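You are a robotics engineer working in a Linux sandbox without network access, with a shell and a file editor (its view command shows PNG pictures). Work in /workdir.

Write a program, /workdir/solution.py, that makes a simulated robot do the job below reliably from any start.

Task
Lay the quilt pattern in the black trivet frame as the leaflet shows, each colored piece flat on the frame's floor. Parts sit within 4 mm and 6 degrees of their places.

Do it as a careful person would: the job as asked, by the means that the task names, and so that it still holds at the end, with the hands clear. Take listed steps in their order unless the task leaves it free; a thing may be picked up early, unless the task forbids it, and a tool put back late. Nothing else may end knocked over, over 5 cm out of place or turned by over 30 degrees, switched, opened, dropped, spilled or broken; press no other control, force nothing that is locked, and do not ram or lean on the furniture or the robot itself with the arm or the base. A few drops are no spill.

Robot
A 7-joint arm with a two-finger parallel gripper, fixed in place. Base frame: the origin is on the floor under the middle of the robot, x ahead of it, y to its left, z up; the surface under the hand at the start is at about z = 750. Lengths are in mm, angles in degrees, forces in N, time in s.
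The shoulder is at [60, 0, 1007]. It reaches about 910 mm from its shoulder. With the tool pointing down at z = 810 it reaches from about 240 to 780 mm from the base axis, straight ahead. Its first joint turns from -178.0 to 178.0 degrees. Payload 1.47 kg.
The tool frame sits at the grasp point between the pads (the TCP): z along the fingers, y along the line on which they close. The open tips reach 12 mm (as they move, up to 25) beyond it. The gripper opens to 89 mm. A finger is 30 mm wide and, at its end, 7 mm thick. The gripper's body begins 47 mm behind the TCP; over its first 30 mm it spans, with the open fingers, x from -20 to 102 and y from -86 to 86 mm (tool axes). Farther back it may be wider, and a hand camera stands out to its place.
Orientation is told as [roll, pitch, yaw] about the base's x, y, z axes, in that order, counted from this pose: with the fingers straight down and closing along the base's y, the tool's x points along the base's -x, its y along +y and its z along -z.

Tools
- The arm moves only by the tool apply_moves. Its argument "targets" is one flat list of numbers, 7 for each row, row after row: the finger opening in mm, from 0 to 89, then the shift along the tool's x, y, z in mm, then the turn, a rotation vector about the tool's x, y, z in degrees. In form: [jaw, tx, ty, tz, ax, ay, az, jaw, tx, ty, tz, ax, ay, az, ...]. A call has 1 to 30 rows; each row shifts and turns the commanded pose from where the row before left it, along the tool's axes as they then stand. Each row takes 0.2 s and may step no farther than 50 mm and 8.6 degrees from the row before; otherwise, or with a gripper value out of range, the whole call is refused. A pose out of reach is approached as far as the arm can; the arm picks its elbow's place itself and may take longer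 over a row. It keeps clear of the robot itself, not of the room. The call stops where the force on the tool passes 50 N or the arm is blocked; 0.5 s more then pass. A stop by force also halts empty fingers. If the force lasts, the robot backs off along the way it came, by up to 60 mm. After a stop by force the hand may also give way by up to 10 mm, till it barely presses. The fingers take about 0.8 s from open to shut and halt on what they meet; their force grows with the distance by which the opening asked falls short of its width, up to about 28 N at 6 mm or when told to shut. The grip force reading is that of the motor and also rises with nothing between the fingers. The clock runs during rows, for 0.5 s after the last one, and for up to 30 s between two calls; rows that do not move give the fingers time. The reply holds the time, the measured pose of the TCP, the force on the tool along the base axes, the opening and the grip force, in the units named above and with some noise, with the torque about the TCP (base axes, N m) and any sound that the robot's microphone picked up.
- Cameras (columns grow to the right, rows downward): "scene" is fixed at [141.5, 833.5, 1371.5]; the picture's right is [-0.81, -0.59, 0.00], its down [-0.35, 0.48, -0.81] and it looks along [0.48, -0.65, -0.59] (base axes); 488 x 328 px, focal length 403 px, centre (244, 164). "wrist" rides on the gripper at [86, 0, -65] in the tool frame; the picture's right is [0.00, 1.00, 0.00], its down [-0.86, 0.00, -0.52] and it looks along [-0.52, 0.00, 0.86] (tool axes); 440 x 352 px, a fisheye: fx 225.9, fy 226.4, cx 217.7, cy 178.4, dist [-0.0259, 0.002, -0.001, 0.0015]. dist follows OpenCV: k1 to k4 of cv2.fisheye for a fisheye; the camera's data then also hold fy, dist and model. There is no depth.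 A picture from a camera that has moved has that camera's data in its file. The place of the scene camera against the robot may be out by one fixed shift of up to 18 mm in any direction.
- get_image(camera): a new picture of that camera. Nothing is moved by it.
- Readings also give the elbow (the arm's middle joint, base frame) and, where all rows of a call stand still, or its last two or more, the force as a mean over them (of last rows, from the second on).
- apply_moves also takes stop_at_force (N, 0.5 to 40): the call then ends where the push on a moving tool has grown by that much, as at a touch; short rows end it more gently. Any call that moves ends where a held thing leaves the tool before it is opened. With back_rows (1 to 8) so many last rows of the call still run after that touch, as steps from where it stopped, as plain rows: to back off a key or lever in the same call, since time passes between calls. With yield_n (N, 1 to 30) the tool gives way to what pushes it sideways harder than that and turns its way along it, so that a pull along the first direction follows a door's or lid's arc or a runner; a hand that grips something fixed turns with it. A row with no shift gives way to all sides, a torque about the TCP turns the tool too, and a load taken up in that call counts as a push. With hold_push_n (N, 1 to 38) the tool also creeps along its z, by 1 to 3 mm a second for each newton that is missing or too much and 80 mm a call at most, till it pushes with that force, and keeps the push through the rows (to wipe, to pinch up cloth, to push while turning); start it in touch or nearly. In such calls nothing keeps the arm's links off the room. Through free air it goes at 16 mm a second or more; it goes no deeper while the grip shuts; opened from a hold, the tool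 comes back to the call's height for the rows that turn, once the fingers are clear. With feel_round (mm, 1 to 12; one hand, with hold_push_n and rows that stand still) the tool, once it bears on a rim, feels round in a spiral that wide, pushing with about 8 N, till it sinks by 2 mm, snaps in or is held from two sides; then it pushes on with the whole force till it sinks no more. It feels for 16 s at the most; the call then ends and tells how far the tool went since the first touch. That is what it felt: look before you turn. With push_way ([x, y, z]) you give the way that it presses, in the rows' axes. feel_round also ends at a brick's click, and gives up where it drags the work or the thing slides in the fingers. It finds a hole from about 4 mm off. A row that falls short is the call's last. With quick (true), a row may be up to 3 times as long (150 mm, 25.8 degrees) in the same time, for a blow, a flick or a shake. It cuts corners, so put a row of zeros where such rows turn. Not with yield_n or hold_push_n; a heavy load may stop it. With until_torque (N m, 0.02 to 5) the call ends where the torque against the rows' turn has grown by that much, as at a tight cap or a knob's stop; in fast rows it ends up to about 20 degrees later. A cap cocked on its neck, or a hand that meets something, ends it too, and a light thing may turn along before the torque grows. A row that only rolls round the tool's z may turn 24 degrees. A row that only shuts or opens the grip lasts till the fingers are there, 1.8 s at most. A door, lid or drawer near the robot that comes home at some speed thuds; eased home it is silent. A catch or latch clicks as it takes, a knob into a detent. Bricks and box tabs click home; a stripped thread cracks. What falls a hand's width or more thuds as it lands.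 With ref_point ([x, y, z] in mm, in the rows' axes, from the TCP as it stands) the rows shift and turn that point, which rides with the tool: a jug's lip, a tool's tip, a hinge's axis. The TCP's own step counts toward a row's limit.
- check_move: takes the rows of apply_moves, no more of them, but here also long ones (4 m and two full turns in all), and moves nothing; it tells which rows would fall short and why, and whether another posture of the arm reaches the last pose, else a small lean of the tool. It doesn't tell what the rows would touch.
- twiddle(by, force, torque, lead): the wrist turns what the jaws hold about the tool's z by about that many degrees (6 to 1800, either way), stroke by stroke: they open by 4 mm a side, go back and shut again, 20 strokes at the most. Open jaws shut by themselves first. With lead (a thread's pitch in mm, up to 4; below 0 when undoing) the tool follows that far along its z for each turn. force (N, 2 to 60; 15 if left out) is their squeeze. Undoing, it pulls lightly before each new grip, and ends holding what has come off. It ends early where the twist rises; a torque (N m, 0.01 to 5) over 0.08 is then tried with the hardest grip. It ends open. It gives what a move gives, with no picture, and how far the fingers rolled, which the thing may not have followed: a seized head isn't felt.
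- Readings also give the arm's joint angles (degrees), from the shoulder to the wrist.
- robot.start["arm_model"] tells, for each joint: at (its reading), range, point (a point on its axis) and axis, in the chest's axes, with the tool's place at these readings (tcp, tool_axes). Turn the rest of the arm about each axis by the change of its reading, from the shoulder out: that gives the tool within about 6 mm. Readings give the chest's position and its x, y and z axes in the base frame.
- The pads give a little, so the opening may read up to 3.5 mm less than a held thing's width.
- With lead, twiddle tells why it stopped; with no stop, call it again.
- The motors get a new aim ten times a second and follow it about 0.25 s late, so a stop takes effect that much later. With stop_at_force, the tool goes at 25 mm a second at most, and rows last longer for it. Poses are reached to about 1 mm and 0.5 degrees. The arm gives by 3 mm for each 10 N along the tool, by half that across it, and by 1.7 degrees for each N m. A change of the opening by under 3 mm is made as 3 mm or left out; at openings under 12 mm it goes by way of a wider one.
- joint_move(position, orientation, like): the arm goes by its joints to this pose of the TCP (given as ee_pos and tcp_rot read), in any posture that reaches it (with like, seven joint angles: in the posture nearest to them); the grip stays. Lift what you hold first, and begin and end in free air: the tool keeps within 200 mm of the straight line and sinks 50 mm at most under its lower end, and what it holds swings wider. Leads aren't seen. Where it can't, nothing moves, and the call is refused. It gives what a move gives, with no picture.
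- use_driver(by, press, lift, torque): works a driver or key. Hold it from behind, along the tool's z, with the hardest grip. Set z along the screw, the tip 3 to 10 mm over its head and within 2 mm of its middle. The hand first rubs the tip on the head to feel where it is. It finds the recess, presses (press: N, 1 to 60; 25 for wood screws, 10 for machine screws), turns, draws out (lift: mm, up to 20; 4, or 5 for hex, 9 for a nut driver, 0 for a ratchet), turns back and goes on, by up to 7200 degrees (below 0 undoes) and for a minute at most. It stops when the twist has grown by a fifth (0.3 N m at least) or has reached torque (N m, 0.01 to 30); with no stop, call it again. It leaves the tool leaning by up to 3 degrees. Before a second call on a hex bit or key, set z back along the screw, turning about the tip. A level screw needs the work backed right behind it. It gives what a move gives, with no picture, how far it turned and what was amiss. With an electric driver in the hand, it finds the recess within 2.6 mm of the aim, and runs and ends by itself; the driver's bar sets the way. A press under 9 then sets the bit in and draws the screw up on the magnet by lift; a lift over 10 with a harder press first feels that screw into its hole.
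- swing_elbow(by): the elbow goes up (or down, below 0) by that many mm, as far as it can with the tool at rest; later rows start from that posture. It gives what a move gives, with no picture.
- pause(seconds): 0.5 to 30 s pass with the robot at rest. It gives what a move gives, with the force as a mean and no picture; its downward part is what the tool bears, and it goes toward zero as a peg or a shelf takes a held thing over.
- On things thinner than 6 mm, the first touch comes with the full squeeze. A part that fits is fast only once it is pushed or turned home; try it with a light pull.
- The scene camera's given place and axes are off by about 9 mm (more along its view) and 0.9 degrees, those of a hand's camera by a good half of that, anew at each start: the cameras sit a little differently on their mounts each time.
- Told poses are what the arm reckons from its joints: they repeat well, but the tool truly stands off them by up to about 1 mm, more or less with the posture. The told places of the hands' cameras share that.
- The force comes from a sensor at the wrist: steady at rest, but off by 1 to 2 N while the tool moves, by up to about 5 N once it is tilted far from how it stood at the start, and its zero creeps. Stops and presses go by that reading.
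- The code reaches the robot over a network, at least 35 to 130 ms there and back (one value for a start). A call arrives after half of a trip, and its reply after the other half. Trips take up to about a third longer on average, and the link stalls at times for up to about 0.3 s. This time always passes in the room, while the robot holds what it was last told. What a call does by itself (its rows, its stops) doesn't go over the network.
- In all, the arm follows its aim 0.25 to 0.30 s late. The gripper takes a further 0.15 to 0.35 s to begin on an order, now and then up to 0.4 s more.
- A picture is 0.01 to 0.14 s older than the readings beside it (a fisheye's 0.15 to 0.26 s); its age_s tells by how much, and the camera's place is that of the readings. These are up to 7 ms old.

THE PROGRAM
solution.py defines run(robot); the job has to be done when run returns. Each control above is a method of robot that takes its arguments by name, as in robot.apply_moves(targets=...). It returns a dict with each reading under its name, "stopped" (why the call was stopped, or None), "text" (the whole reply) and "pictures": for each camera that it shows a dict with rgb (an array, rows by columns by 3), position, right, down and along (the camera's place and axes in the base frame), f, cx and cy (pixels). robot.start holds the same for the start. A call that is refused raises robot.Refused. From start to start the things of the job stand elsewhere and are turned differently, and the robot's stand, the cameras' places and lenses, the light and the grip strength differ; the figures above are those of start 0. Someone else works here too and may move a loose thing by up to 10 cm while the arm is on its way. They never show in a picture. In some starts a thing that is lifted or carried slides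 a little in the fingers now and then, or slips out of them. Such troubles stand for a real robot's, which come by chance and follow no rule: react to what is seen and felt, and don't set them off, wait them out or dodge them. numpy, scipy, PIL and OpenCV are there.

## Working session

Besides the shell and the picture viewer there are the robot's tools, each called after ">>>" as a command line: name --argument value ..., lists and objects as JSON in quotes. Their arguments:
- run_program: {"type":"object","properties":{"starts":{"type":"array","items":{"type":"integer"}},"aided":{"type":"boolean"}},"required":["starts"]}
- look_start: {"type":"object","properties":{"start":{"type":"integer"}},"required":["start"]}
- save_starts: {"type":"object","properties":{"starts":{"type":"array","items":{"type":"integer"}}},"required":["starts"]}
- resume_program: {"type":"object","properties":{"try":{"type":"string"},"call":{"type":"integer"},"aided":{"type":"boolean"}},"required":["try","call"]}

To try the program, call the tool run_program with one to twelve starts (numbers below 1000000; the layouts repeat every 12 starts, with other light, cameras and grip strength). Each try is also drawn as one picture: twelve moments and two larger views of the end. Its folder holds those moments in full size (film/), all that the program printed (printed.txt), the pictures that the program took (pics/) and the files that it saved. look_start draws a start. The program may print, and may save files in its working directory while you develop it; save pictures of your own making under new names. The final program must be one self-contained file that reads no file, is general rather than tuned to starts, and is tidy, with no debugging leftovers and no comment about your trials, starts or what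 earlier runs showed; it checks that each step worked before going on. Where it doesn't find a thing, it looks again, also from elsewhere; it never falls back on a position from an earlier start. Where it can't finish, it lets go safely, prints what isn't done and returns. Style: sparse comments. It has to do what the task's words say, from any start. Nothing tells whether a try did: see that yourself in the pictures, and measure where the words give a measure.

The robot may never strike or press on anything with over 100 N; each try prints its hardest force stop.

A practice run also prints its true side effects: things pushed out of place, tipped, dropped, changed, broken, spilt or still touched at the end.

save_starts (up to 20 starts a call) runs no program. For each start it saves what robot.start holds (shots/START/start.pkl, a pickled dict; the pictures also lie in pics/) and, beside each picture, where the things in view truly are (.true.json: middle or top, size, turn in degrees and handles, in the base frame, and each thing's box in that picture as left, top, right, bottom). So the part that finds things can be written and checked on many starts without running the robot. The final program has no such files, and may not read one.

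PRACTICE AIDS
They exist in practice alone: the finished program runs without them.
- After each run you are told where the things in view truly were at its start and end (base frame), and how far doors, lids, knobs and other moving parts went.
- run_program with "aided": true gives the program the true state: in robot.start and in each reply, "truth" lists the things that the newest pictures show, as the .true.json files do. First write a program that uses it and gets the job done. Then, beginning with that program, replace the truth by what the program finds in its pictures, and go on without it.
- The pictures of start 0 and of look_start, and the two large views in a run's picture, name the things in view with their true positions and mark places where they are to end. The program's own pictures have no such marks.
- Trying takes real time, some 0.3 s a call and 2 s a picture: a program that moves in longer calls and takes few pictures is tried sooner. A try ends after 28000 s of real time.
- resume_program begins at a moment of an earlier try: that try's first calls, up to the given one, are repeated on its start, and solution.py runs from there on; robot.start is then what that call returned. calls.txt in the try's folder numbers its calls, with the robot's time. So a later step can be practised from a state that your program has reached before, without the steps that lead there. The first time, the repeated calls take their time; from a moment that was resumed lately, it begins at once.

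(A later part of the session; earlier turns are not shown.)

```bash
cd /workdir && wc -l src/*.py && cat src/g_job.py
```

```text
  127 src/a_geom.py
  287 src/b_eye.py
  143 src/c_arm.py
  169 src/d_find.py
  139 src/e_pieces.py
  190 src/f_plan.py
  532 src/g_job.py
 1587 total


CARRY = TABLE + 80


class Job:
    def __init__(self, robot):
        self.arm, self.pieces = Arm(robot), pattern()
        self.frame, self.boards, self.leaflet = None, [], []
        self.piece = self.held = None
        self.tops = []

    def boxes(self, *but):
        return [p.box for p in self.pieces if p.box is not None and p not in but]

    def obstacles(self, *but):
        frame = frame_parts(self.frame) if self.frame else []
        return self.boards + self.leaflet + frame + self.boxes(*but)

    def in_frame(self, point):
        return self.frame is not None and np.abs(self.frame.local(point)[:2]).max() < INNER + 2

    def clear(self, waypoints):
        obstacles, load = self.obstacles(), skin(self.held, 12) if self.held else None
        for a, b in zip(waypoints, waypoints[1:]):
            for p, R in between(a, b, 30):
                if reach_left(p, R) < 1 or radius(p) < 250 or room((p, R), self.arm.jaw, obstacles) < 6:
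                    return False
                if self.held and gap(p + load @ R.T, obstacles) < 6:
                    return False
        return True

    def travel(self, goal, rest=2):
        """Goes from free air to free air, by way of higher and nearer poses if the straight line isn't clear."""
        def drawn_in(pose, most, z):
            p = polar(min(radius(pose[0]), most), azimuth(pose[0]), max(pose[0][2], z))
            return p, pose[1]

        start = self.arm.aim
        routes = [[goal]] + [[drawn_in(start, most, z), drawn_in(goal, most, z), goal]
                             for most, z in ((900, CARRY + 10), (620, CARRY + 10), (520, CARRY + 50))]
        route = next((r for r in routes if self.clear([start] + r)), routes[-1])
        return self.arm.go(*route, rest=rest)

    def open(self, jaw):
        """Sets the opening for the next move, unless a piece is held."""
        if self.held is None:
            self.arm.jaw = float(jaw)

    def look_from(self, pose):
        self.travel(pose)
        return self.arm.look()

    def views(self, point, yaw, height, apart):
        """Two poses that see a point from either side of a line through it, leaning out if it is far."""
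        obstacles, base = self.obstacles(), np.array([*point[:2], TABLE + height])
        options = [(0, spin, 30) for spin in spins(point, yaw) + [180]] + [(28, 180, back) for back in range(50, 300, 15)]
        for outward, spin, back in options:
            R = posed(base, outward, spin)[1]
            poses = [(base - unit(R[:, 0] * [1, 1, 0]) * back + R[:, 1] * side, R) for side in (-apart, apart)]
            if all(reachable(*pose) and room(pose, self.arm.jaw, obstacles) > 10 for pose in poses):
                return sorted(poses, key=lambda pose: norm(pose[0] - self.arm.aim[0]))
        return [posed(polar(330, azimuth(point) + side, base[2])) for side in (-8, 8)]

    def look_at(self, point, yaw, height=85, apart=42):
        self.open(30)
        return [self.look_from(pose) for pose in self.views(point, yaw, height, apart)]

    def sweep(self, shift=0.0):
        self.open(89)
        far = [(590, 28, angle) for angle in (-30, -12, 6, 24, 42)]
        near = [(470, 0, angle) for angle in (46, 26, 6, -14, -34)]
        return [self.look_from(posed(polar(r + shift, angle + shift / 5, TABLE + 205), outward))
                for r, outward, angle in far + near]

    def tidy_posture(self):
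        """The arm's own choice of posture creeps; this brings the elbow back up."""
        joints = self.arm.reading["joint angles"]
        if abs(joints[2]) > 50 or abs(joints[4]) > 70:
            pose = posed(polar(430, azimuth(self.arm.aim[0]), TABLE + 230))
            self.travel(pose)
            log('  posture', joints)
            self.arm.unfold(pose)

    def place_frame(self, frame):
        """Takes a new pose of the frame, along with what lies in it."""
        old = self.frame or frame_at(frame.c, -90)
        frame = frame_at(frame.c, old.yaw + wrap(frame.yaw - old.yaw, 90))
        for piece in self.pieces:
            if piece.box is not None and self.in_frame(piece.box.c):
                piece.box = piece.box.seen_from(old.c, old.R).carried(frame.c, frame.R)
        self.frame = frame

    def calibrate(self):
        """Finds the camera's mount from views of the empty frame; False if the frame moved meanwhile."""
        self.arm.camera.error = np.zeros(6)
        shots = [self.look_from(posed(self.frame.c + [-20, 0, 150]))]
        self.place_frame(spot_frame(shots, self.frame.c[:2], (130, 130)))
        # Offset from the frame, then the tool's spin, pitch and roll.
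        views = [((-45, 55, 95), 180, 0, 0), ((-20, 0, 80), 180, 0, 25), ((-10, 0, 85), 105, 0, 0), ((0, 30, 85), 90, 32, 0),
                 ((10, 0, 100), 35, 20, 0), ((-45, -55, 95), 180, 0, 0), ((-20, 0, 80), 180, 0, -25), ((-10, 0, 85), 255, 0, 0),
                 ((0, -30, 85), 270, 32, 0), ((0, 0, 120), 325, 0, 0)]
        for offset, spin, pitch, roll in views:
            p, R = posed(self.frame.c + offset, 0, spin)
            pose = (p, R @ turn(Y * pitch) @ turn(X * roll))
            if reachable(*pose) and room(pose, self.arm.jaw, self.obstacles()) > 15:
                shots.append(self.look_from(pose))
        frame, share = fit_frame(self.frame, shots, calibrate=True, reaches=(20, 14, 8, 5, 2.5, 2, 1.5, 1.5))
        self.place_frame(frame)
        log('calibrated', share, self.arm.camera.error.round(2), self.frame.c.round(1), round(self.frame.yaw, 1))
        return share > 0.6

    def study(self):
        """Finds the frame, the leaflet, the boards and the pieces."""
        self.arm.unfold(posed(polar(430, 0, 1000)))
        for attempt in range(4):
            shots = self.sweep(-15 * attempt)
            self.leaflet = find_leaflet(shots)
            self.place_frame(spot_frame(shots, TABLE_MIDDLE, (280, 480), self.leaflet))
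            if self.calibrate() or self.calibrate():
                self.take_stock(shots)
                return True
        return False

    def take_stock(self, shots, wanted=None):
        self.leaflet = find_leaflet(shots) or self.leaflet
        self.boards = find_boards(shots)
        self.refresh(shots, TABLE_MIDDLE, TABLE_EXTENT, wanted)

    def track_frame(self, shots):
        """Follows the frame in these pictures, also if it has been moved."""
        laid = [p for p in self.pieces if p.laid]
        others = self.boxes(*laid) + [self.held.carried(s.p, s.R) for s in shots if self.held]
        frame, share = fit_frame(self.frame, shots, laid, others)
        if share < 0.7:
            guess = spot_frame(shots, self.frame.c[:2], (130, 130))
            guess = frame_at(guess.c, self.frame.yaw + wrap(guess.yaw - self.frame.yaw, 90))
            frame, share = max((frame, share), fit_frame(guess, shots, laid, others), key=lambda fit: fit[1])
        log('  frame %.2f' % share, (frame.c - self.frame.c)[:2].round(1), round(frame.yaw - self.frame.yaw, 2), end='')
        if share > 0.55:
            self.place_frame(frame)
        return share > 0.55

    def find_frame(self):
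        """Looks for the frame from higher up, then all over the table."""
        if self.track_frame(self.look_at(self.frame.c, azimuth(self.frame.c), 170, 50)):
            return True
        self.place_frame(spot_frame(self.sweep(), TABLE_MIDDLE, (280, 480), self.leaflet))
        return self.track_frame(self.look_at(self.frame.c, azimuth(self.frame.c), 130, 50))

    def refresh(self, shots, middle, extent, wanted=None):
        """Looks anew for the wanted piece, for lost ones and for those whose poses the pictures deny."""
        def stale(piece):
            if piece.box is None or piece is wanted:
                return True
            near = closest(shots, piece.box, 2)
            return len(near) > 1 and overlap(piece.box, piece.colour, near, self.obstacles(piece))[0] < 0.4

        loose = [p for p in self.pieces if not p.laid and p is not self.piece]
        for colour in dict.fromkeys(p.colour for p in loose if stale(p)):
            group = [p for p in loose if p.colour == colour and (stale(p) or len(closest(shots, p.box, 3)) > 2)]
            self.assign(group, shots, middle, extent, wanted)

    def assign(self, group, shots, middle, extent, wanted):
        """Gives pieces of one colour the poses that together explain the pictures best."""
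        colour, others = group[0].colour, self.obstacles(*group)
        fixed = [p.box for p in self.pieces if p.box and p not in group and (p.laid or p.colour == colour)]
        hiding = self.leaflet + [p.box.grown(2.5) for p in self.pieces if p.box in fixed and p.colour == colour]
        found = sightings(group, shots, middle, extent, hiding, others, wanted)
        for piece in group:
            near = closest(shots, piece.box, 4) if piece.box else []
            if len(near) > 1:
                found.append((piece, *judge(piece.box, colour, near, others), near))
        near = closest(shots, wanted.home(self.frame), 4) if wanted in group else []
        if len(near) > 1:
            found.append((wanted, *self.fit_in_slot(wanted, near, others), near))
        options = {piece: [(1.05, None, 0, [])] for piece in group}
        for piece, score, box, near in found:
            if apart(box, fixed):
                options[piece].append((score - 0.4 * doubt(box, colour, near, hiding, others), box, score, near))
        choices = [choice for choice in itertools.product(*options.values())
                   if all(apart(a[1], [b[1]]) for a, b in itertools.combinations(choice, 2) if a[1] and b[1])]
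        for piece, (worth, box, score, near) in zip(group, max(choices, key=lambda c: sum(o[0] for o in c))):
            if box:
                levels = (FLOOR, FLOOR + THICK) if self.in_frame(box.c) else (0, 8)
                box = settled(score, box, colour, near, others, np.add(levels, TABLE))
            piece.score, piece.box = worth, box
            log('   see', piece, '%.2f' % worth, box and (box.c.round(1), round(box.yaw), round(box.tilt)), [round(float(o[0]), 2) for o in options[piece][1:]])

    def fit_in_slot(self, piece, shots, others):
        """The slot fixes the piece's lengthwise place, which like-coloured neighbours would blur."""
        return levelled(piece.home(self.frame), piece.colour, shots, others, TABLE + FLOOR, lengthwise=0.05)

    def locate(self, piece, around):
        """Looks at a piece from close by, searching further afield if it isn't there."""
        for attempt in range(6):
            if piece.box is None and around is None:
                shots = self.sweep(10 - 10 * attempt)
                self.track_frame(closest(shots, self.frame, 2) or shots)
                self.take_stock(shots, piece)
                if piece.box is None:
                    continue
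            known = piece.box is not None
            middle = piece.box.c if known else around
            if known:
                shots = self.look_at(middle, piece.box.yaw + 35 * attempt)
            else:
                shots = self.look_at(middle, azimuth(middle), 170, 50)
            if self.frame.distance(middle) < 60:
                self.track_frame(shots)
            self.refresh(shots, middle[:2], (190, 190), piece)
            around = None
            if known and piece.box and norm(piece.box.c - middle) < 35 and piece.score > 1.45 - 0.12 * attempt:
                return True
        return False

    def pick(self, piece, grasp):
        """Takes the piece and lifts it; False if that failed."""
        arm = self.arm
        self.open(grasp.jaw)
        if not self.travel(backed(grasp.pose, 36)):
            return False
        filled, stray = overlap(piece.box, piece.colour, [arm.look()], self.obstacles(piece))
        log('pick', piece, 'true', grasp.true, grasp.aligned, 'lean', attitude(*grasp.pose)[0].round(), round(attitude(*grasp.pose)[1]), 'jaw', round(grasp.jaw), 'fill %.2f %.2f' % (filled, stray))
        if filled < 0.7 or stray > 0.3:
            return False
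        if not (arm.go(backed(grasp.pose, 17), step=12) and arm.go(grasp.pose, step=3.5, stop_at_force=5)
                and arm.correct(grasp.pose, stop_at_force=5)):
            log('  blocked', (arm.pose[0] - grasp.pose[0]).round(1), arm.reading['stopped'])
            arm.go(backed(arm.aim, 40), step=15)
            return False
        taken, pose = arm.pinch(grasp.width), arm.pose
        held = squeezed(piece.box, pose)
        log('  width', arm.width, taken or 'MISSED', arm.reading['grip_force'], 'err', (pose[0] - grasp.pose[0]).round(1), arm.reading['contact_force'], 'held', held.c.round(1))
        if not taken:
            arm.grip(max(grasp.jaw, arm.width + 6))
            arm.go(backed(arm.aim, 40), step=15)
            return False
        self.piece, self.held, piece.box, piece.proud = piece, held, None, False
        low = held.carried(*pose)
        lift = CARRY - 40 - min(low.c[2] - low.rise, pose[0][2] - 35)
        arm.go(raised(arm.aim, 8), step=4)
        up = raised(arm.aim, max(lift - 8, 10))
        arm.go(up if reachable(*up, spare=1) else backed(arm.aim, 45), step=15)
        return self.still_held()

    def still_held(self):
        if self.arm.reading["stopped"]:
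            self.arm.follow([], rest=2)
        if not self.arm.squeezing:
            log('  LOST at', self.arm.pose[0].round(), self.arm.reading['clock'])
            self.piece = self.held = None
        return self.held is not None

    def see_held(self, shot):
        """Measures how the piece lies between the pads; False if it isn't seen about where it was taken."""
        colour, expected = self.piece.colour, self.held.carried(shot.p, shot.R)
        box, edges = fit_box(expected, colour, [shot], [], (4, 0.5, 1, 0.5, 1.5, 0.5), (2.5, 2, 1.5))
        log('  held %.2f %.2f' % (edges, overlap(box, colour, [shot], [])[0]), box.offset_from(expected).round(1))
        if edges < 0.45 or overlap(box, colour, [shot], [])[0] < 0.25:
            return False
        self.held = squared(box.seen_from(shot.p, shot.R))
        return True

    def held_well(self):
        """Whether the grip leaves the fingers room when the piece goes in."""
        if self.piece.roomy:
            fits = self.bite() < THICK - 1 and abs(self.held.c[0]) < self.held.half[0] - 17
        else:
            fits = self.bite() < 7.5
        return fits and self.held.tilt < 5

    def bite(self):
        """How far the finger ends reach down the held piece's sides."""
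        return THICK / 2 - self.held.local(Z * tip_length(self.arm.width))[2]

    def let_go(self, jaw):
        self.piece.box = upright(self.held.carried(*self.arm.pose))
        self.piece = self.held = None
        self.arm.grip(jaw, rest=2)
        self.arm.go(backed(self.arm.aim, 18), step=6)

    def set_down(self, roll_over=False):
        """Puts the piece on a bare part of the table, to be taken again."""
        arm, jaw = self.arm, 2 * np.abs(self.held.R[1]) @ self.held.half + (4 if roll_over else 8)
        near = (arm.aim[0] + self.frame.c) / 2
        pose = plan_set_down(self.held, near, self.obstacles(), jaw, roll_over)
        pose = pose or plan_set_down(self.held, near, [], jaw, False)
        self.travel(raised(pose, 40), rest=0)
        if self.still_held():
            arm.go(raised(pose, 14), step=12)
            arm.go(raised(pose, -8), step=2, stop_at_force=3)
            log('  set down', roll_over, pose[0].round(), (arm.pose[0] - pose[0]).round(1), arm.reading['contact_force'], arm.reading['joint angles'])
            arm.shift(Z * 1.2)
            self.let_go(jaw)
            arm.go(raised(backed(arm.aim, 20), 25), step=20)

    def goal(self, piece):
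        """The piece's place, turned so that the camera is on the side away from the robot."""
        home = piece.home(self.frame)
        turns = (0, 90, 180, 270) if piece.half[0] == piece.half[1] else (0, 180)
        boxes = [Box(home.c, home.R @ rz(a), home.half) for a in turns]
        return min(boxes, key=lambda box: abs(attitude(*holding(box, self.held))[1] - 180))

    def hover(self, piece, height, strict):
        """Holds the piece over its place and checks on the frame and on the grip."""
        for _ in range(4):
            before = self.goal(piece)
            self.travel(raised(holding(before, self.held), height))
            if not self.still_held():
                return False
            shot = self.arm.look()
            firm = (self.see_held(shot) or not strict) and self.held_well()
            if not self.track_frame([shot]):
                if not (self.find_frame() and self.still_held()):
                    return False
            elif norm(self.goal(piece).c - before.c) < 12:
                return firm
        return False

    def slide_in(self, piece, attempt):
        """Beside its place, one end goes in first and is slid home; then the other is lowered. False if it caught."""
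        arm, goal, length = self.arm, self.goal(piece), piece.half[0]
        last = self.pieces[self.pieces.index(piece) - 1].home(self.frame)
        end = (1 if goal.local(last.c)[0] > 0 else -1) * (-1) ** attempt
        forward, aside = goal.R[:, 0] * end, -18 * piece.outward(self.frame)

        def barrier(point):
            return RIM - FLOOR if np.abs(self.frame.local(point)[:2]).max() > INNER - 2 else THICK

        low, high = barrier(goal.c + forward * length), barrier(goal.c - forward * length)
        pitch = max(np.degrees(np.arctan((high - low + 6) / (2 * length))), 1.0)
        pivot = np.array([end * length, 0, 3 - THICK / 2])

        def pose(along, z, tilt):
            R = goal.R @ turn(Y * end * tilt)
            return holding(Box(goal.world(pivot) + aside + forward * along + Z * z - R @ pivot, R, goal.half), self.held)

        above, inside = pose(-2.5, THICK + 3, pitch), pose(-2.5, low - 3.3, pitch)
        arm.go(above, step=6)
        arm.correct(above, within=0.7)
        zero = arm.force
        if not (arm.go(inside, step=2.5, stop_at_force=4) and arm.correct(inside, stop_at_force=4)):
            log('  CAUGHT going in', (arm.pose[0] - inside[0]).round(1))
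            return False
        shift, twist = arm.aim[0] - inside[0], arm.aim[1] @ inside[1].T

        def move(along, z, tilt, force=12):
            p, R = pose(along, z, tilt)
            return arm.go((p + shift, twist @ R), step=2.2, stop_at_force=force)

        for along in np.arange(1.2, 6, 0.8):
            move(along, low - 3.3, pitch)
            push = (zero - arm.force) @ forward
            if push > 2.2:
                break
        along -= push / 5
        if move(along, min(low - 3.3, high - 4), 0):
            move(along - 0.5, -2, 0, force=5)
            log('  slid', round(along, 1), round(push, 1), ((arm.pose[0] - pose(0, 0, 0)[0]) @ np.array([forward, aside / 18, Z]).T).round(1), arm.force)
            if (arm.pose[0] - pose(0, 0, 0)[0])[2] < 2.5:
                return arm.shift(Z * 0.3)
        log('  CAUGHT lowering')
        arm.shift(-1.5 * forward)
        return False

    def lower_in(self, piece, attempt):
        """The last pieces have play to spare: they go straight down until the fingers meet the quilt."""
        arm, goal = self.arm, self.goal(piece)
        p, R = holding(goal, self.held)
        p = p - 2.5 * piece.outward(self.frame) + goal.R @ rz(110 * attempt) @ X * (1.3 if attempt else 0)
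        above = raised((p, R), THICK + 3)
        arm.go(above, step=6)
        arm.correct(above)
        arm.shift(-Z * (THICK + 5 - self.bite()), step=2, stop_at_force=7)
        log('  lowered', (goal.R.T @ (arm.pose[0] - p - Z * self.bite())).round(1), arm.force, 'CAUGHT' * int((arm.pose[0] - p)[2] >= self.bite() + 2.5))
        return (arm.pose[0] - p)[2] < self.bite() + 2.5 and arm.shift(Z * 1.2)

    def lay(self, piece, tried):
        """Puts the held piece into the frame, or back on the table if it won't go."""
        self.held, insert = squared(self.held), self.slide_in if piece.roomy else self.lower_in
        for attempt in range(tried, tried + 3):
            if not all(self.hover(piece, height, tried < 2) for height in (55, 24)):
                break
            if insert(piece, attempt) and self.still_held():
                self.let_go(2 * piece.half[1] + 5)
                piece.box = Box([*piece.box.c[:2], TABLE + FLOOR + THICK / 2], rz(piece.box.yaw), piece.half)
                return True
            self.arm.shift(Z * 30, step=6)
            if not self.still_held():
                break
        if self.held:
            self.set_down()
        return False

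    def poise(self, pose, height):
        """Brings the shut fingers to rest over a pose."""
        self.open(0)
        if norm(self.arm.aim[0] - pose[0]) > 35:
            self.travel(backed(pose, 30))
        self.arm.go(raised(pose, height), step=8, rest=3)
        self.arm.correct(raised(pose, height), within=0.7)

    def push(self, piece, way, distance):
        """Pushes the piece along with the back of the shut fingers, if they fit in beside it."""
        arm, pose = self.arm, plan_push(piece.box, way, self.obstacles())
        if pose is None:
            return
        self.poise(pose, SHALLOW + 5)
        if arm.shift(-Z * (SHALLOW + 5), step=3, stop_at_force=4):
            start = arm.pose[0]
            arm.shift(way * (distance + 5.5), step=3, stop_at_force=6)
            gone = np.clip((arm.pose[0] - start) @ way - 4, 0, max(distance, 0))
            log('  push %.1f of %.1f' % ((arm.pose[0] - pose[0]) @ way - 4, distance), (start - pose[0]).round(1), arm.reading['contact_force'], arm.reading['stopped'] and 'STOP')
            piece.box = piece.box.carried(way * gone, np.eye(3))
            arm.shift(-way * 3.5, step=4)
        arm.shift(Z * (SHALLOW + 8), step=7)

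    def drag(self, piece, way, force=4.0):
        """Presses the shut fingers on the piece and draws it along; gives the height that they end at."""
        arm, pose = self.arm, plan_press(piece.box, way, self.obstacles(piece))
        if pose is None:
            log('  NO PRESS')
            return np.inf
        self.poise(pose, 7)
        zero, top = arm.force[2], np.inf
        if not arm.shift(-Z * 12, step=1.5, stop_at_force=3):
            for _ in range(4):
                lack = force - (arm.force[2] - zero)
                if lack < 0.8 or not arm.shift(-Z * min(lack / 3, 1.3)):
                    break
            log('  press', (arm.pose[0] - pose[0]).round(1), arm.force, 'way', way.round(1), end='')
            if way.any():
                arm.shift(way, step=3, stop_at_force=14)
            log(' ->', (arm.pose[0] - pose[0] - way).round(1), arm.force)
            top = arm.pose[0][2] + (hand_points(0)[0] @ arm.pose[1][2]).min()
        arm.shift(Z * 9, step=3)
        return top

    def stands_proud(self, top):
        """Whether a piece's top, as felt, lies above those of the pieces laid so far."""
        return top > (np.median(self.tops) + 0.9 if self.tops else TABLE + FLOOR + THICK + 1.8)

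    def rise(self):
        self.arm.go(raised(backed(self.arm.aim, 25), 12), step=20)

    def in_slot(self, piece):
        home, box = piece.home(self.frame), piece.box
        along, across, up = np.abs(home.local(box.c))
        return along < 7 and across < 30 and up < 9 and box.tilt < 35 \
            and abs(wrap(box.yaw - home.yaw, 90 if piece.half[0] == piece.half[1] else 180)) < 12

    def seat(self, piece, tolerance):
        """Moves a piece that lies in its slot home against its neighbour, and checks it by touch and sight."""
        home, outward = piece.home(self.frame), piece.outward(self.frame)
        if piece.proud:
            way = (home.c - piece.box.c + 3 * unit(piece.box.R[:, 2] * [1, 1, 0])) * [1, 1, 0]
        else:
            if outward.any():
                self.push(piece, outward, (home.c - piece.box.c) @ outward)
            way = outward * ((home.c - piece.box.c) @ outward + 4)
        top = self.drag(piece, way)
        self.rise()
        piece.box, piece.proud = home, self.stands_proud(top)
        shots = self.look_at(home.c, home.yaw, 80, 32)
        if self.track_frame(shots):
            home = piece.home(self.frame)
            piece.score, piece.box = self.fit_in_slot(piece, shots, self.obstacles(piece))
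            miss, twist = (home.c - piece.box.c) * [1, 1, 0], wrap(piece.box.yaw - home.yaw, 180)
            opening = miss @ outward + abs(np.radians(twist)) * piece.half[0]
            piece.laid = piece.score > 1.25 and not piece.proud and opening < tolerance and norm(miss) < 3.2
            self.tops += [top] * int(piece.laid)
            log('  laid', piece, piece.laid, 'score %.2f along %.1f across %.1f twist %.1f open %.1f top %.1f' % (piece.score, miss @ home.R[:, 0], miss @ outward, twist, opening, top - TABLE - FLOOR - THICK), 't', self.arm.reading['clock'])

    def do(self, piece):
        around, misses, nudges, tried = None, 0, 0, 0
        for _ in range(14):
            self.tidy_posture()
            if not self.locate(piece, around):
                break
            around, obstacles = piece.box.c, self.obstacles(piece)
            if self.in_slot(piece) and nudges < 2:
                nudges += 1
                self.seat(piece, 1.2 + 0.6 * nudges)
            else:
                grasp = plan_grasp(piece.box, DEEP if piece.roomy else SHALLOW, obstacles, misses % 3 * 5)
                misses += 1
                if grasp is None or misses % 4 == 0:
                    log('SHOVE', piece)
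                    self.drag(piece, plan_shove(piece.box, obstacles))
                    self.rise()
                elif self.pick(piece, grasp):
                    if not grasp.true:
                        self.set_down(grasp.aligned)
                    elif self.lay(piece, tried):
                        self.seat(piece, 1.2)
                    around, misses, nudges, tried = self.arm.pose[0], 0, 0, tried + grasp.true
            if piece.laid:
                break
        return piece.laid

    def check_quilt(self):
        """Presses each piece down once more, since later ones may have tipped it, and looks at the whole."""
        for piece in self.pieces:
            piece.box = piece.home(self.frame)
        for piece in reversed(self.pieces):
            piece.laid = any(not self.stands_proud(self.drag(piece, np.zeros(3), force)) for force in (4, 12))
        self.rise()
        shots = self.look_at(self.frame.c, azimuth(self.frame.c), 140, 45)
        if self.track_frame(shots) or self.find_frame():
            for piece in self.pieces:
                filled = overlap(piece.home(self.frame), piece.colour, shots, self.obstacles(piece))[0]
                log('  check', piece, piece.laid, '%.2f' % filled)
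                piece.laid = piece.laid and filled > 0.6

    def withdraw(self):
        if self.held:
            self.set_down()
        self.open(60)
        self.travel(posed(polar(400, azimuth(self.arm.aim[0]), TABLE + 230)))


def run(robot):
    job = Job(robot)
    try:
        if job.study() and all(job.do(piece) for piece in job.pieces):
            job.check_quilt()
    except robot.Refused as refusal:
        print("A move was refused:", refusal)
    job.withdraw()
    missing = [str(piece) for piece in job.pieces if not piece.laid]
    print("Not laid: " + ", ".join(missing) if missing else "The quilt is laid.")
```

```bash
cd /workdir && cat src/a_geom.py src/c_arm.py && cat mk.py rep.py ed.py
```

```text
"""Lays the log cabin quilt pattern in the trivet frame, in the leaflet's order."""
import functools
import itertools

import cv2
import numpy as np
from scipy.spatial.transform import Rotation

X, Y, Z = np.eye(3)
DOWN = np.diag([-1.0, 1.0, -1.0])
SHOULDER = np.array([60.0, 0.0, 1007.0])

TABLE = 750.0
THICK = 12.7


def turn(v):
    return cv2.Rodrigues(np.radians(np.asarray(v, float)))[0]


def rz(angle):
    return turn(Z * angle)


def rotvec(R):
    return Rotation.from_matrix(R).as_rotvec(degrees=True)


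def norm(v):
    return float(np.linalg.norm(v))


def unit(v):
    return v / np.maximum(np.linalg.norm(v, axis=-1, keepdims=True), 1e-9)


def heading(v):
    return float(np.degrees(np.arctan2(v[1], v[0])))


def wrap(angle, period=360.0):
    return (angle + period / 2) % period - period / 2


def angle_between(a, b):
    return float(np.degrees(np.arccos(np.clip(unit(a) @ unit(b), -1, 1))))


SIGNS = np.array([[x, y, z] for x in (-1, 1) for y in (-1, 1) for z in (-1, 1)], float)


class Box:
    """A cuboid: middle c, axes R (as columns) and half sizes."""

    def __init__(self, c, R, half):
        self.c, self.R, self.half = np.array(c, float), np.array(R, float), np.array(half, float)

    def world(self, points):
        return points @ self.R.T + self.c

    def local(self, points):
        return (points - self.c) @ self.R

    def corners(self):
        return self.world(SIGNS * self.half)

    def grown(self, by):
        return Box(self.c, self.R, self.half + by)

    def carried(self, p, R):
        return Box(p + R @ self.c, R @ self.R, self.half)

    def seen_from(self, p, R):
        return Box(R.T @ (self.c - p), R.T @ self.R, self.half)

    def stepped(self, d):
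        return Box(self.c + self.R @ d[:3], self.R @ turn(d[3:6]), self.half)

    def offset_from(self, other):
        return np.r_[other.local(self.c), rotvec(other.R.T @ self.R)]

    def distance(self, points):
        q = np.abs(self.local(points)) - self.half
        return np.linalg.norm(np.maximum(q, 0), axis=-1) + np.minimum(q.max(-1), 0)

    def entry(self, origin, rays):
        """How many of its own lengths each ray runs before it meets the box; infinite for a miss."""
        o, d = self.local(origin), rays @ self.R
        d = np.where(np.abs(d) < 1e-9, 1e-9, d)
        a, b = (-self.half - o) / d, (self.half - o) / d
        near, far = np.minimum(a, b).max(-1), np.maximum(a, b).min(-1)
        return np.where((near < far) & (far > 0), near, np.inf)

    def blocks(self, origin, points):
        return self.entry(origin, points - origin) < 1

    @property
    def rise(self):
        return float(np.abs(self.R[2]) @ self.half)

    @property
    def yaw(self):
        return heading(self.R[:, 0])

    @property
    def tilt(self):
        return float(np.degrees(np.arccos(min(1.0, abs(self.R[2, 2])))))


def span(x, y, z):
    lo, hi = np.sort([x, y, z], axis=1).T
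    return Box((lo + hi) / 2, np.eye(3), (hi - lo) / 2)


def tip_length(jaw):
    return float(np.interp(jaw, [0, 16, 24, 32, 50, 70, 89], [24.6, 25.25, 25.2, 24.8, 23.0, 18.8, 12.4]))


def hand_boxes(jaw):
    """Finger ends, finger roots, knuckles, links and body in the tool frame."""
    tip, inner = tip_length(jaw), jaw / 2
    parts = [(15, (inner, inner + 7), (tip - 20, tip)), (15, (inner, inner + 14.3), (tip - 50, tip - 7.6)),
             (19, (inner - 1, inner + 27), (tip - 70, tip - 43)), (19, (8, 52 + 0.39 * jaw), (-85, tip - 62))]
    boxes = [span((-x, x), np.multiply(y, side), z) for x, y, z in parts for side in (-1, 1)]
    return boxes + [span((-24, 24), (-56, 56), (-100, -45)), span((-38, 38), (-50, 50), (-160, -75))]




def azimuth(p):
    return heading(p - SHOULDER)


def polar(radius, angle, z):
    return SHOULDER * [1, 1, 0] + rz(angle) @ [radius, 0, z]


def radius(p):
    return norm((p - SHOULDER)[:2])


def attitude(p, R):
    """The tool's lean (a rotation vector) and spin against the arm's plane; at spin 180 the camera is outermost."""
    local = rz(-azimuth(p)) @ R
    lean = unit(np.cross(-Z, local[:, 2])) * angle_between(-Z, local[:, 2])
    return lean, heading((turn(-lean) @ local @ DOWN)[:, 0]) % 360


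def posed(p, outward=0.0, spin=180.0):
    return p, rz(azimuth(p)) @ turn(-Y * outward) @ rz(spin) @ DOWN


def spins(p, yaw):
    """The two spins that set the tool's x along a heading, the one farther from the last joint's stop first."""
    return sorted(((yaw - azimuth(p) + k) % 360 for k in (0, 180)), key=lambda a: abs(a - 180))


def wrist_straight(p, R):
    """Leaning outward near the robot straightens the wrist, where the arm follows badly."""
    lean = attitude(p, R)[0]
    return -lean[1] > max((radius(p) - 330) / 9, 5) and abs(lean[0]) < 20


def reach_left(p, R):
    q = R.T @ (SHOULDER - p) + Z * 246.8
    return 648.9 - np.hypot(np.hypot(q[0], q[1]) - 76, q[2])


def reachable(p, R, spare=6.0):
    return reach_left(p, R) > spare and radius(p) > 260 and 18 < attitude(p, R)[1] < 342


def between(a, b, step=45.0):
    """Poses from a to b that never take the last joint across its stop."""
    (lean_a, spin_a), (lean_b, spin_b) = attitude(*a), attitude(*b)
    swing = abs(spin_b - spin_a + azimuth(b[0]) - azimuth(a[0])) + norm(lean_b - lean_a)

    def pose(t):
        p = a[0] + (b[0] - a[0]) * t
        return p, rz(azimuth(p)) @ turn(lean_a + (lean_b - lean_a) * t) @ rz(spin_a + (spin_b - spin_a) * t) @ DOWN

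    for count in itertools.count(int(np.ceil(max(norm(b[0] - a[0]) / step, swing / 7, 1)))):
        poses = [pose(k / count) for k in range(1, count + 1)]
        if all(norm(rotvec(R.T @ Q)) < 8.4 for (_, R), (_, Q) in zip([a] + poses, poses)):
            return poses


class Arm:
    """Moves the tool through absolute poses; `aim` is the pose last asked for, `pose` the one measured."""

    def __init__(self, robot):
        self.robot, self.camera = robot, Camera(robot.start)
        self.reading = robot.start
        self.aim, self.jaw = self.pose, 89.0

    @property
    def pose(self):
        return np.array(self.reading["ee_pos"], float), tool_axes(self.reading)

    @property
    def width(self):
        return self.reading["gripper_width"]

    @property
    def force(self):
        return np.array(self.reading["contact_force"], float)

    @property
    def squeezing(self):
        return self.reading["grip_force"] > 6

    def follow(self, poses, rest=0, **options):
        """Returns False if the move was stopped."""
        rows, (p, R) = [], self.aim
        for q, Q in poses:
            rows.append([self.jaw, *(R.T @ (q - p)), *rotvec(R.T @ Q)])
            p, R = q, Q
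        rows += [[self.jaw, 0, 0, 0, 0, 0, 0]] * rest
        for k in range(0, len(rows), 30):
            self.reading = self.robot.apply_moves(targets=np.ravel(rows[k:k + 30]).tolist(), **options)
            if self.reading["stopped"]:
                self.aim = self.pose
                return False
        self.aim = (p, R)
        if norm(self.pose[0] - p) > 8:
            self.aim = self.pose
        return True

    def go(self, *waypoints, step=45.0, rest=0, **options):
        legs = zip((self.aim, *waypoints), waypoints)
        return self.follow([pose for a, b in legs for pose in between(a, b, step)], rest, **options)

    def shift(self, by, **options):
        return self.go((self.aim[0] + by, self.aim[1]), **options)

    def correct(self, goal, within=0.5, tries=3, **options):
        """Takes out what the joints' friction has left between the tool and the goal."""
        for _ in range(tries):
            p, R = self.pose
            miss, twist = goal[0] - p, rotvec(goal[1] @ R.T)
            if np.abs(miss).max() < within and np.abs(twist).max() < 0.6 * within:
                break
            if not self.go((self.aim[0] + 0.8 * miss, turn(0.8 * twist) @ self.aim[1]), **options):
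                return False
        return True

    def grip(self, jaw, rest=1):
        self.jaw = float(np.clip(jaw, 0, 89))
        self.follow([], rest)
        return self.width

    def pinch(self, width):
        """Closes in two stages and only just past the width: shut hard on a poor bite, the fingers jump off."""
        if self.grip(width + 1.6) < width + 2.8:
            self.grip(width - 2.2)
        return self.squeezing and abs(self.width - width) < 2

    def unfold(self, pose):
        """Goes to a pose by the joints, with the elbow up."""
        p, R = pose
        angles = Rotation.from_matrix(R @ DOWN).as_euler("xyz", degrees=True)
        like = [azimuth(p), 0, 0, 110, 0, 70, 180 - attitude(p, R)[1]]
        try:
            self.reading = self.robot.joint_move(position=p.tolist(), orientation=angles.tolist(), like=like)
            self.aim = self.pose
        except self.robot.Refused:
            self.go(pose)

    def look(self):
        return Shot(self.camera, self.robot.get_image(camera="wrist")["pictures"]["wrist"], self.reading)
import sys,re
from dev import build
parts, *extra = sys.argv[1:]
text = build(*([] if parts in ('all', 'final') else parts))
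if parts == 'final': text = re.sub(r'(?m)^ *log\(.*\n', '', text)
open('solution.py', 'w').write(text + ''.join(open(f).read() for f in extra))
import sys,glob,re
for d in sorted(glob.glob(f'runs/{sys.argv[1]}_start*'),key=lambda d:int(d.split('start')[1])):
    try: T=open(d+'/debug.txt').read()
    except OSError: print(d,'no debug'); continue
    print('==',d,'laid',len(re.findall(r'laid .* True',T)),'picks',T.count('pick '),'sweeps?',end=' ')
    print(re.findall(r'calibrated (\d\.\d\d)',T), 'min frame', min(re.findall(r'frame (\d\.\d\d)',T),default=None))
    cur=''
    for l in T.split('\n'):
        l=re.sub(r'  frame \d\.\d\d \[[^\]]*\] \S+?(?=  |$|[a-zA-Z])','',l)
        m=re.match(r'pick (\w+ \d+)',l)
        if m: cur=m.group(1)
        if re.search(r'laid .* False|SHOVE|CAUGHT|LOST|NO PRESS|blocked|set down True|MISSED|STOP|REFUSED',l) or re.search(r'width (0\.0|[1-9]\.\d) ',l) or (len(sys.argv)>2 and re.search(sys.argv[2],l)): print('  ',cur,'|',l.strip()[:130])
def sub(path, a, b):
    path='/workdir/src/'+[f for f in __import__('os').listdir('/workdir/src') if f.startswith(path)][0]
    s=open(path).read(); assert s.count(a)==1,(path,a,s.count(a)); open(path,'w').write(s.replace(a,b))
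def cut(path, a, b, new):
    path='/workdir/src/'+[f for f in __import__('os').listdir('/workdir/src') if f.startswith(path)][0]
    s=open(path).read(); i=s.index(a); j=s.index(b,i) if b else len(s); open(path,'w').write(s[:i]+new+s[j:])
```

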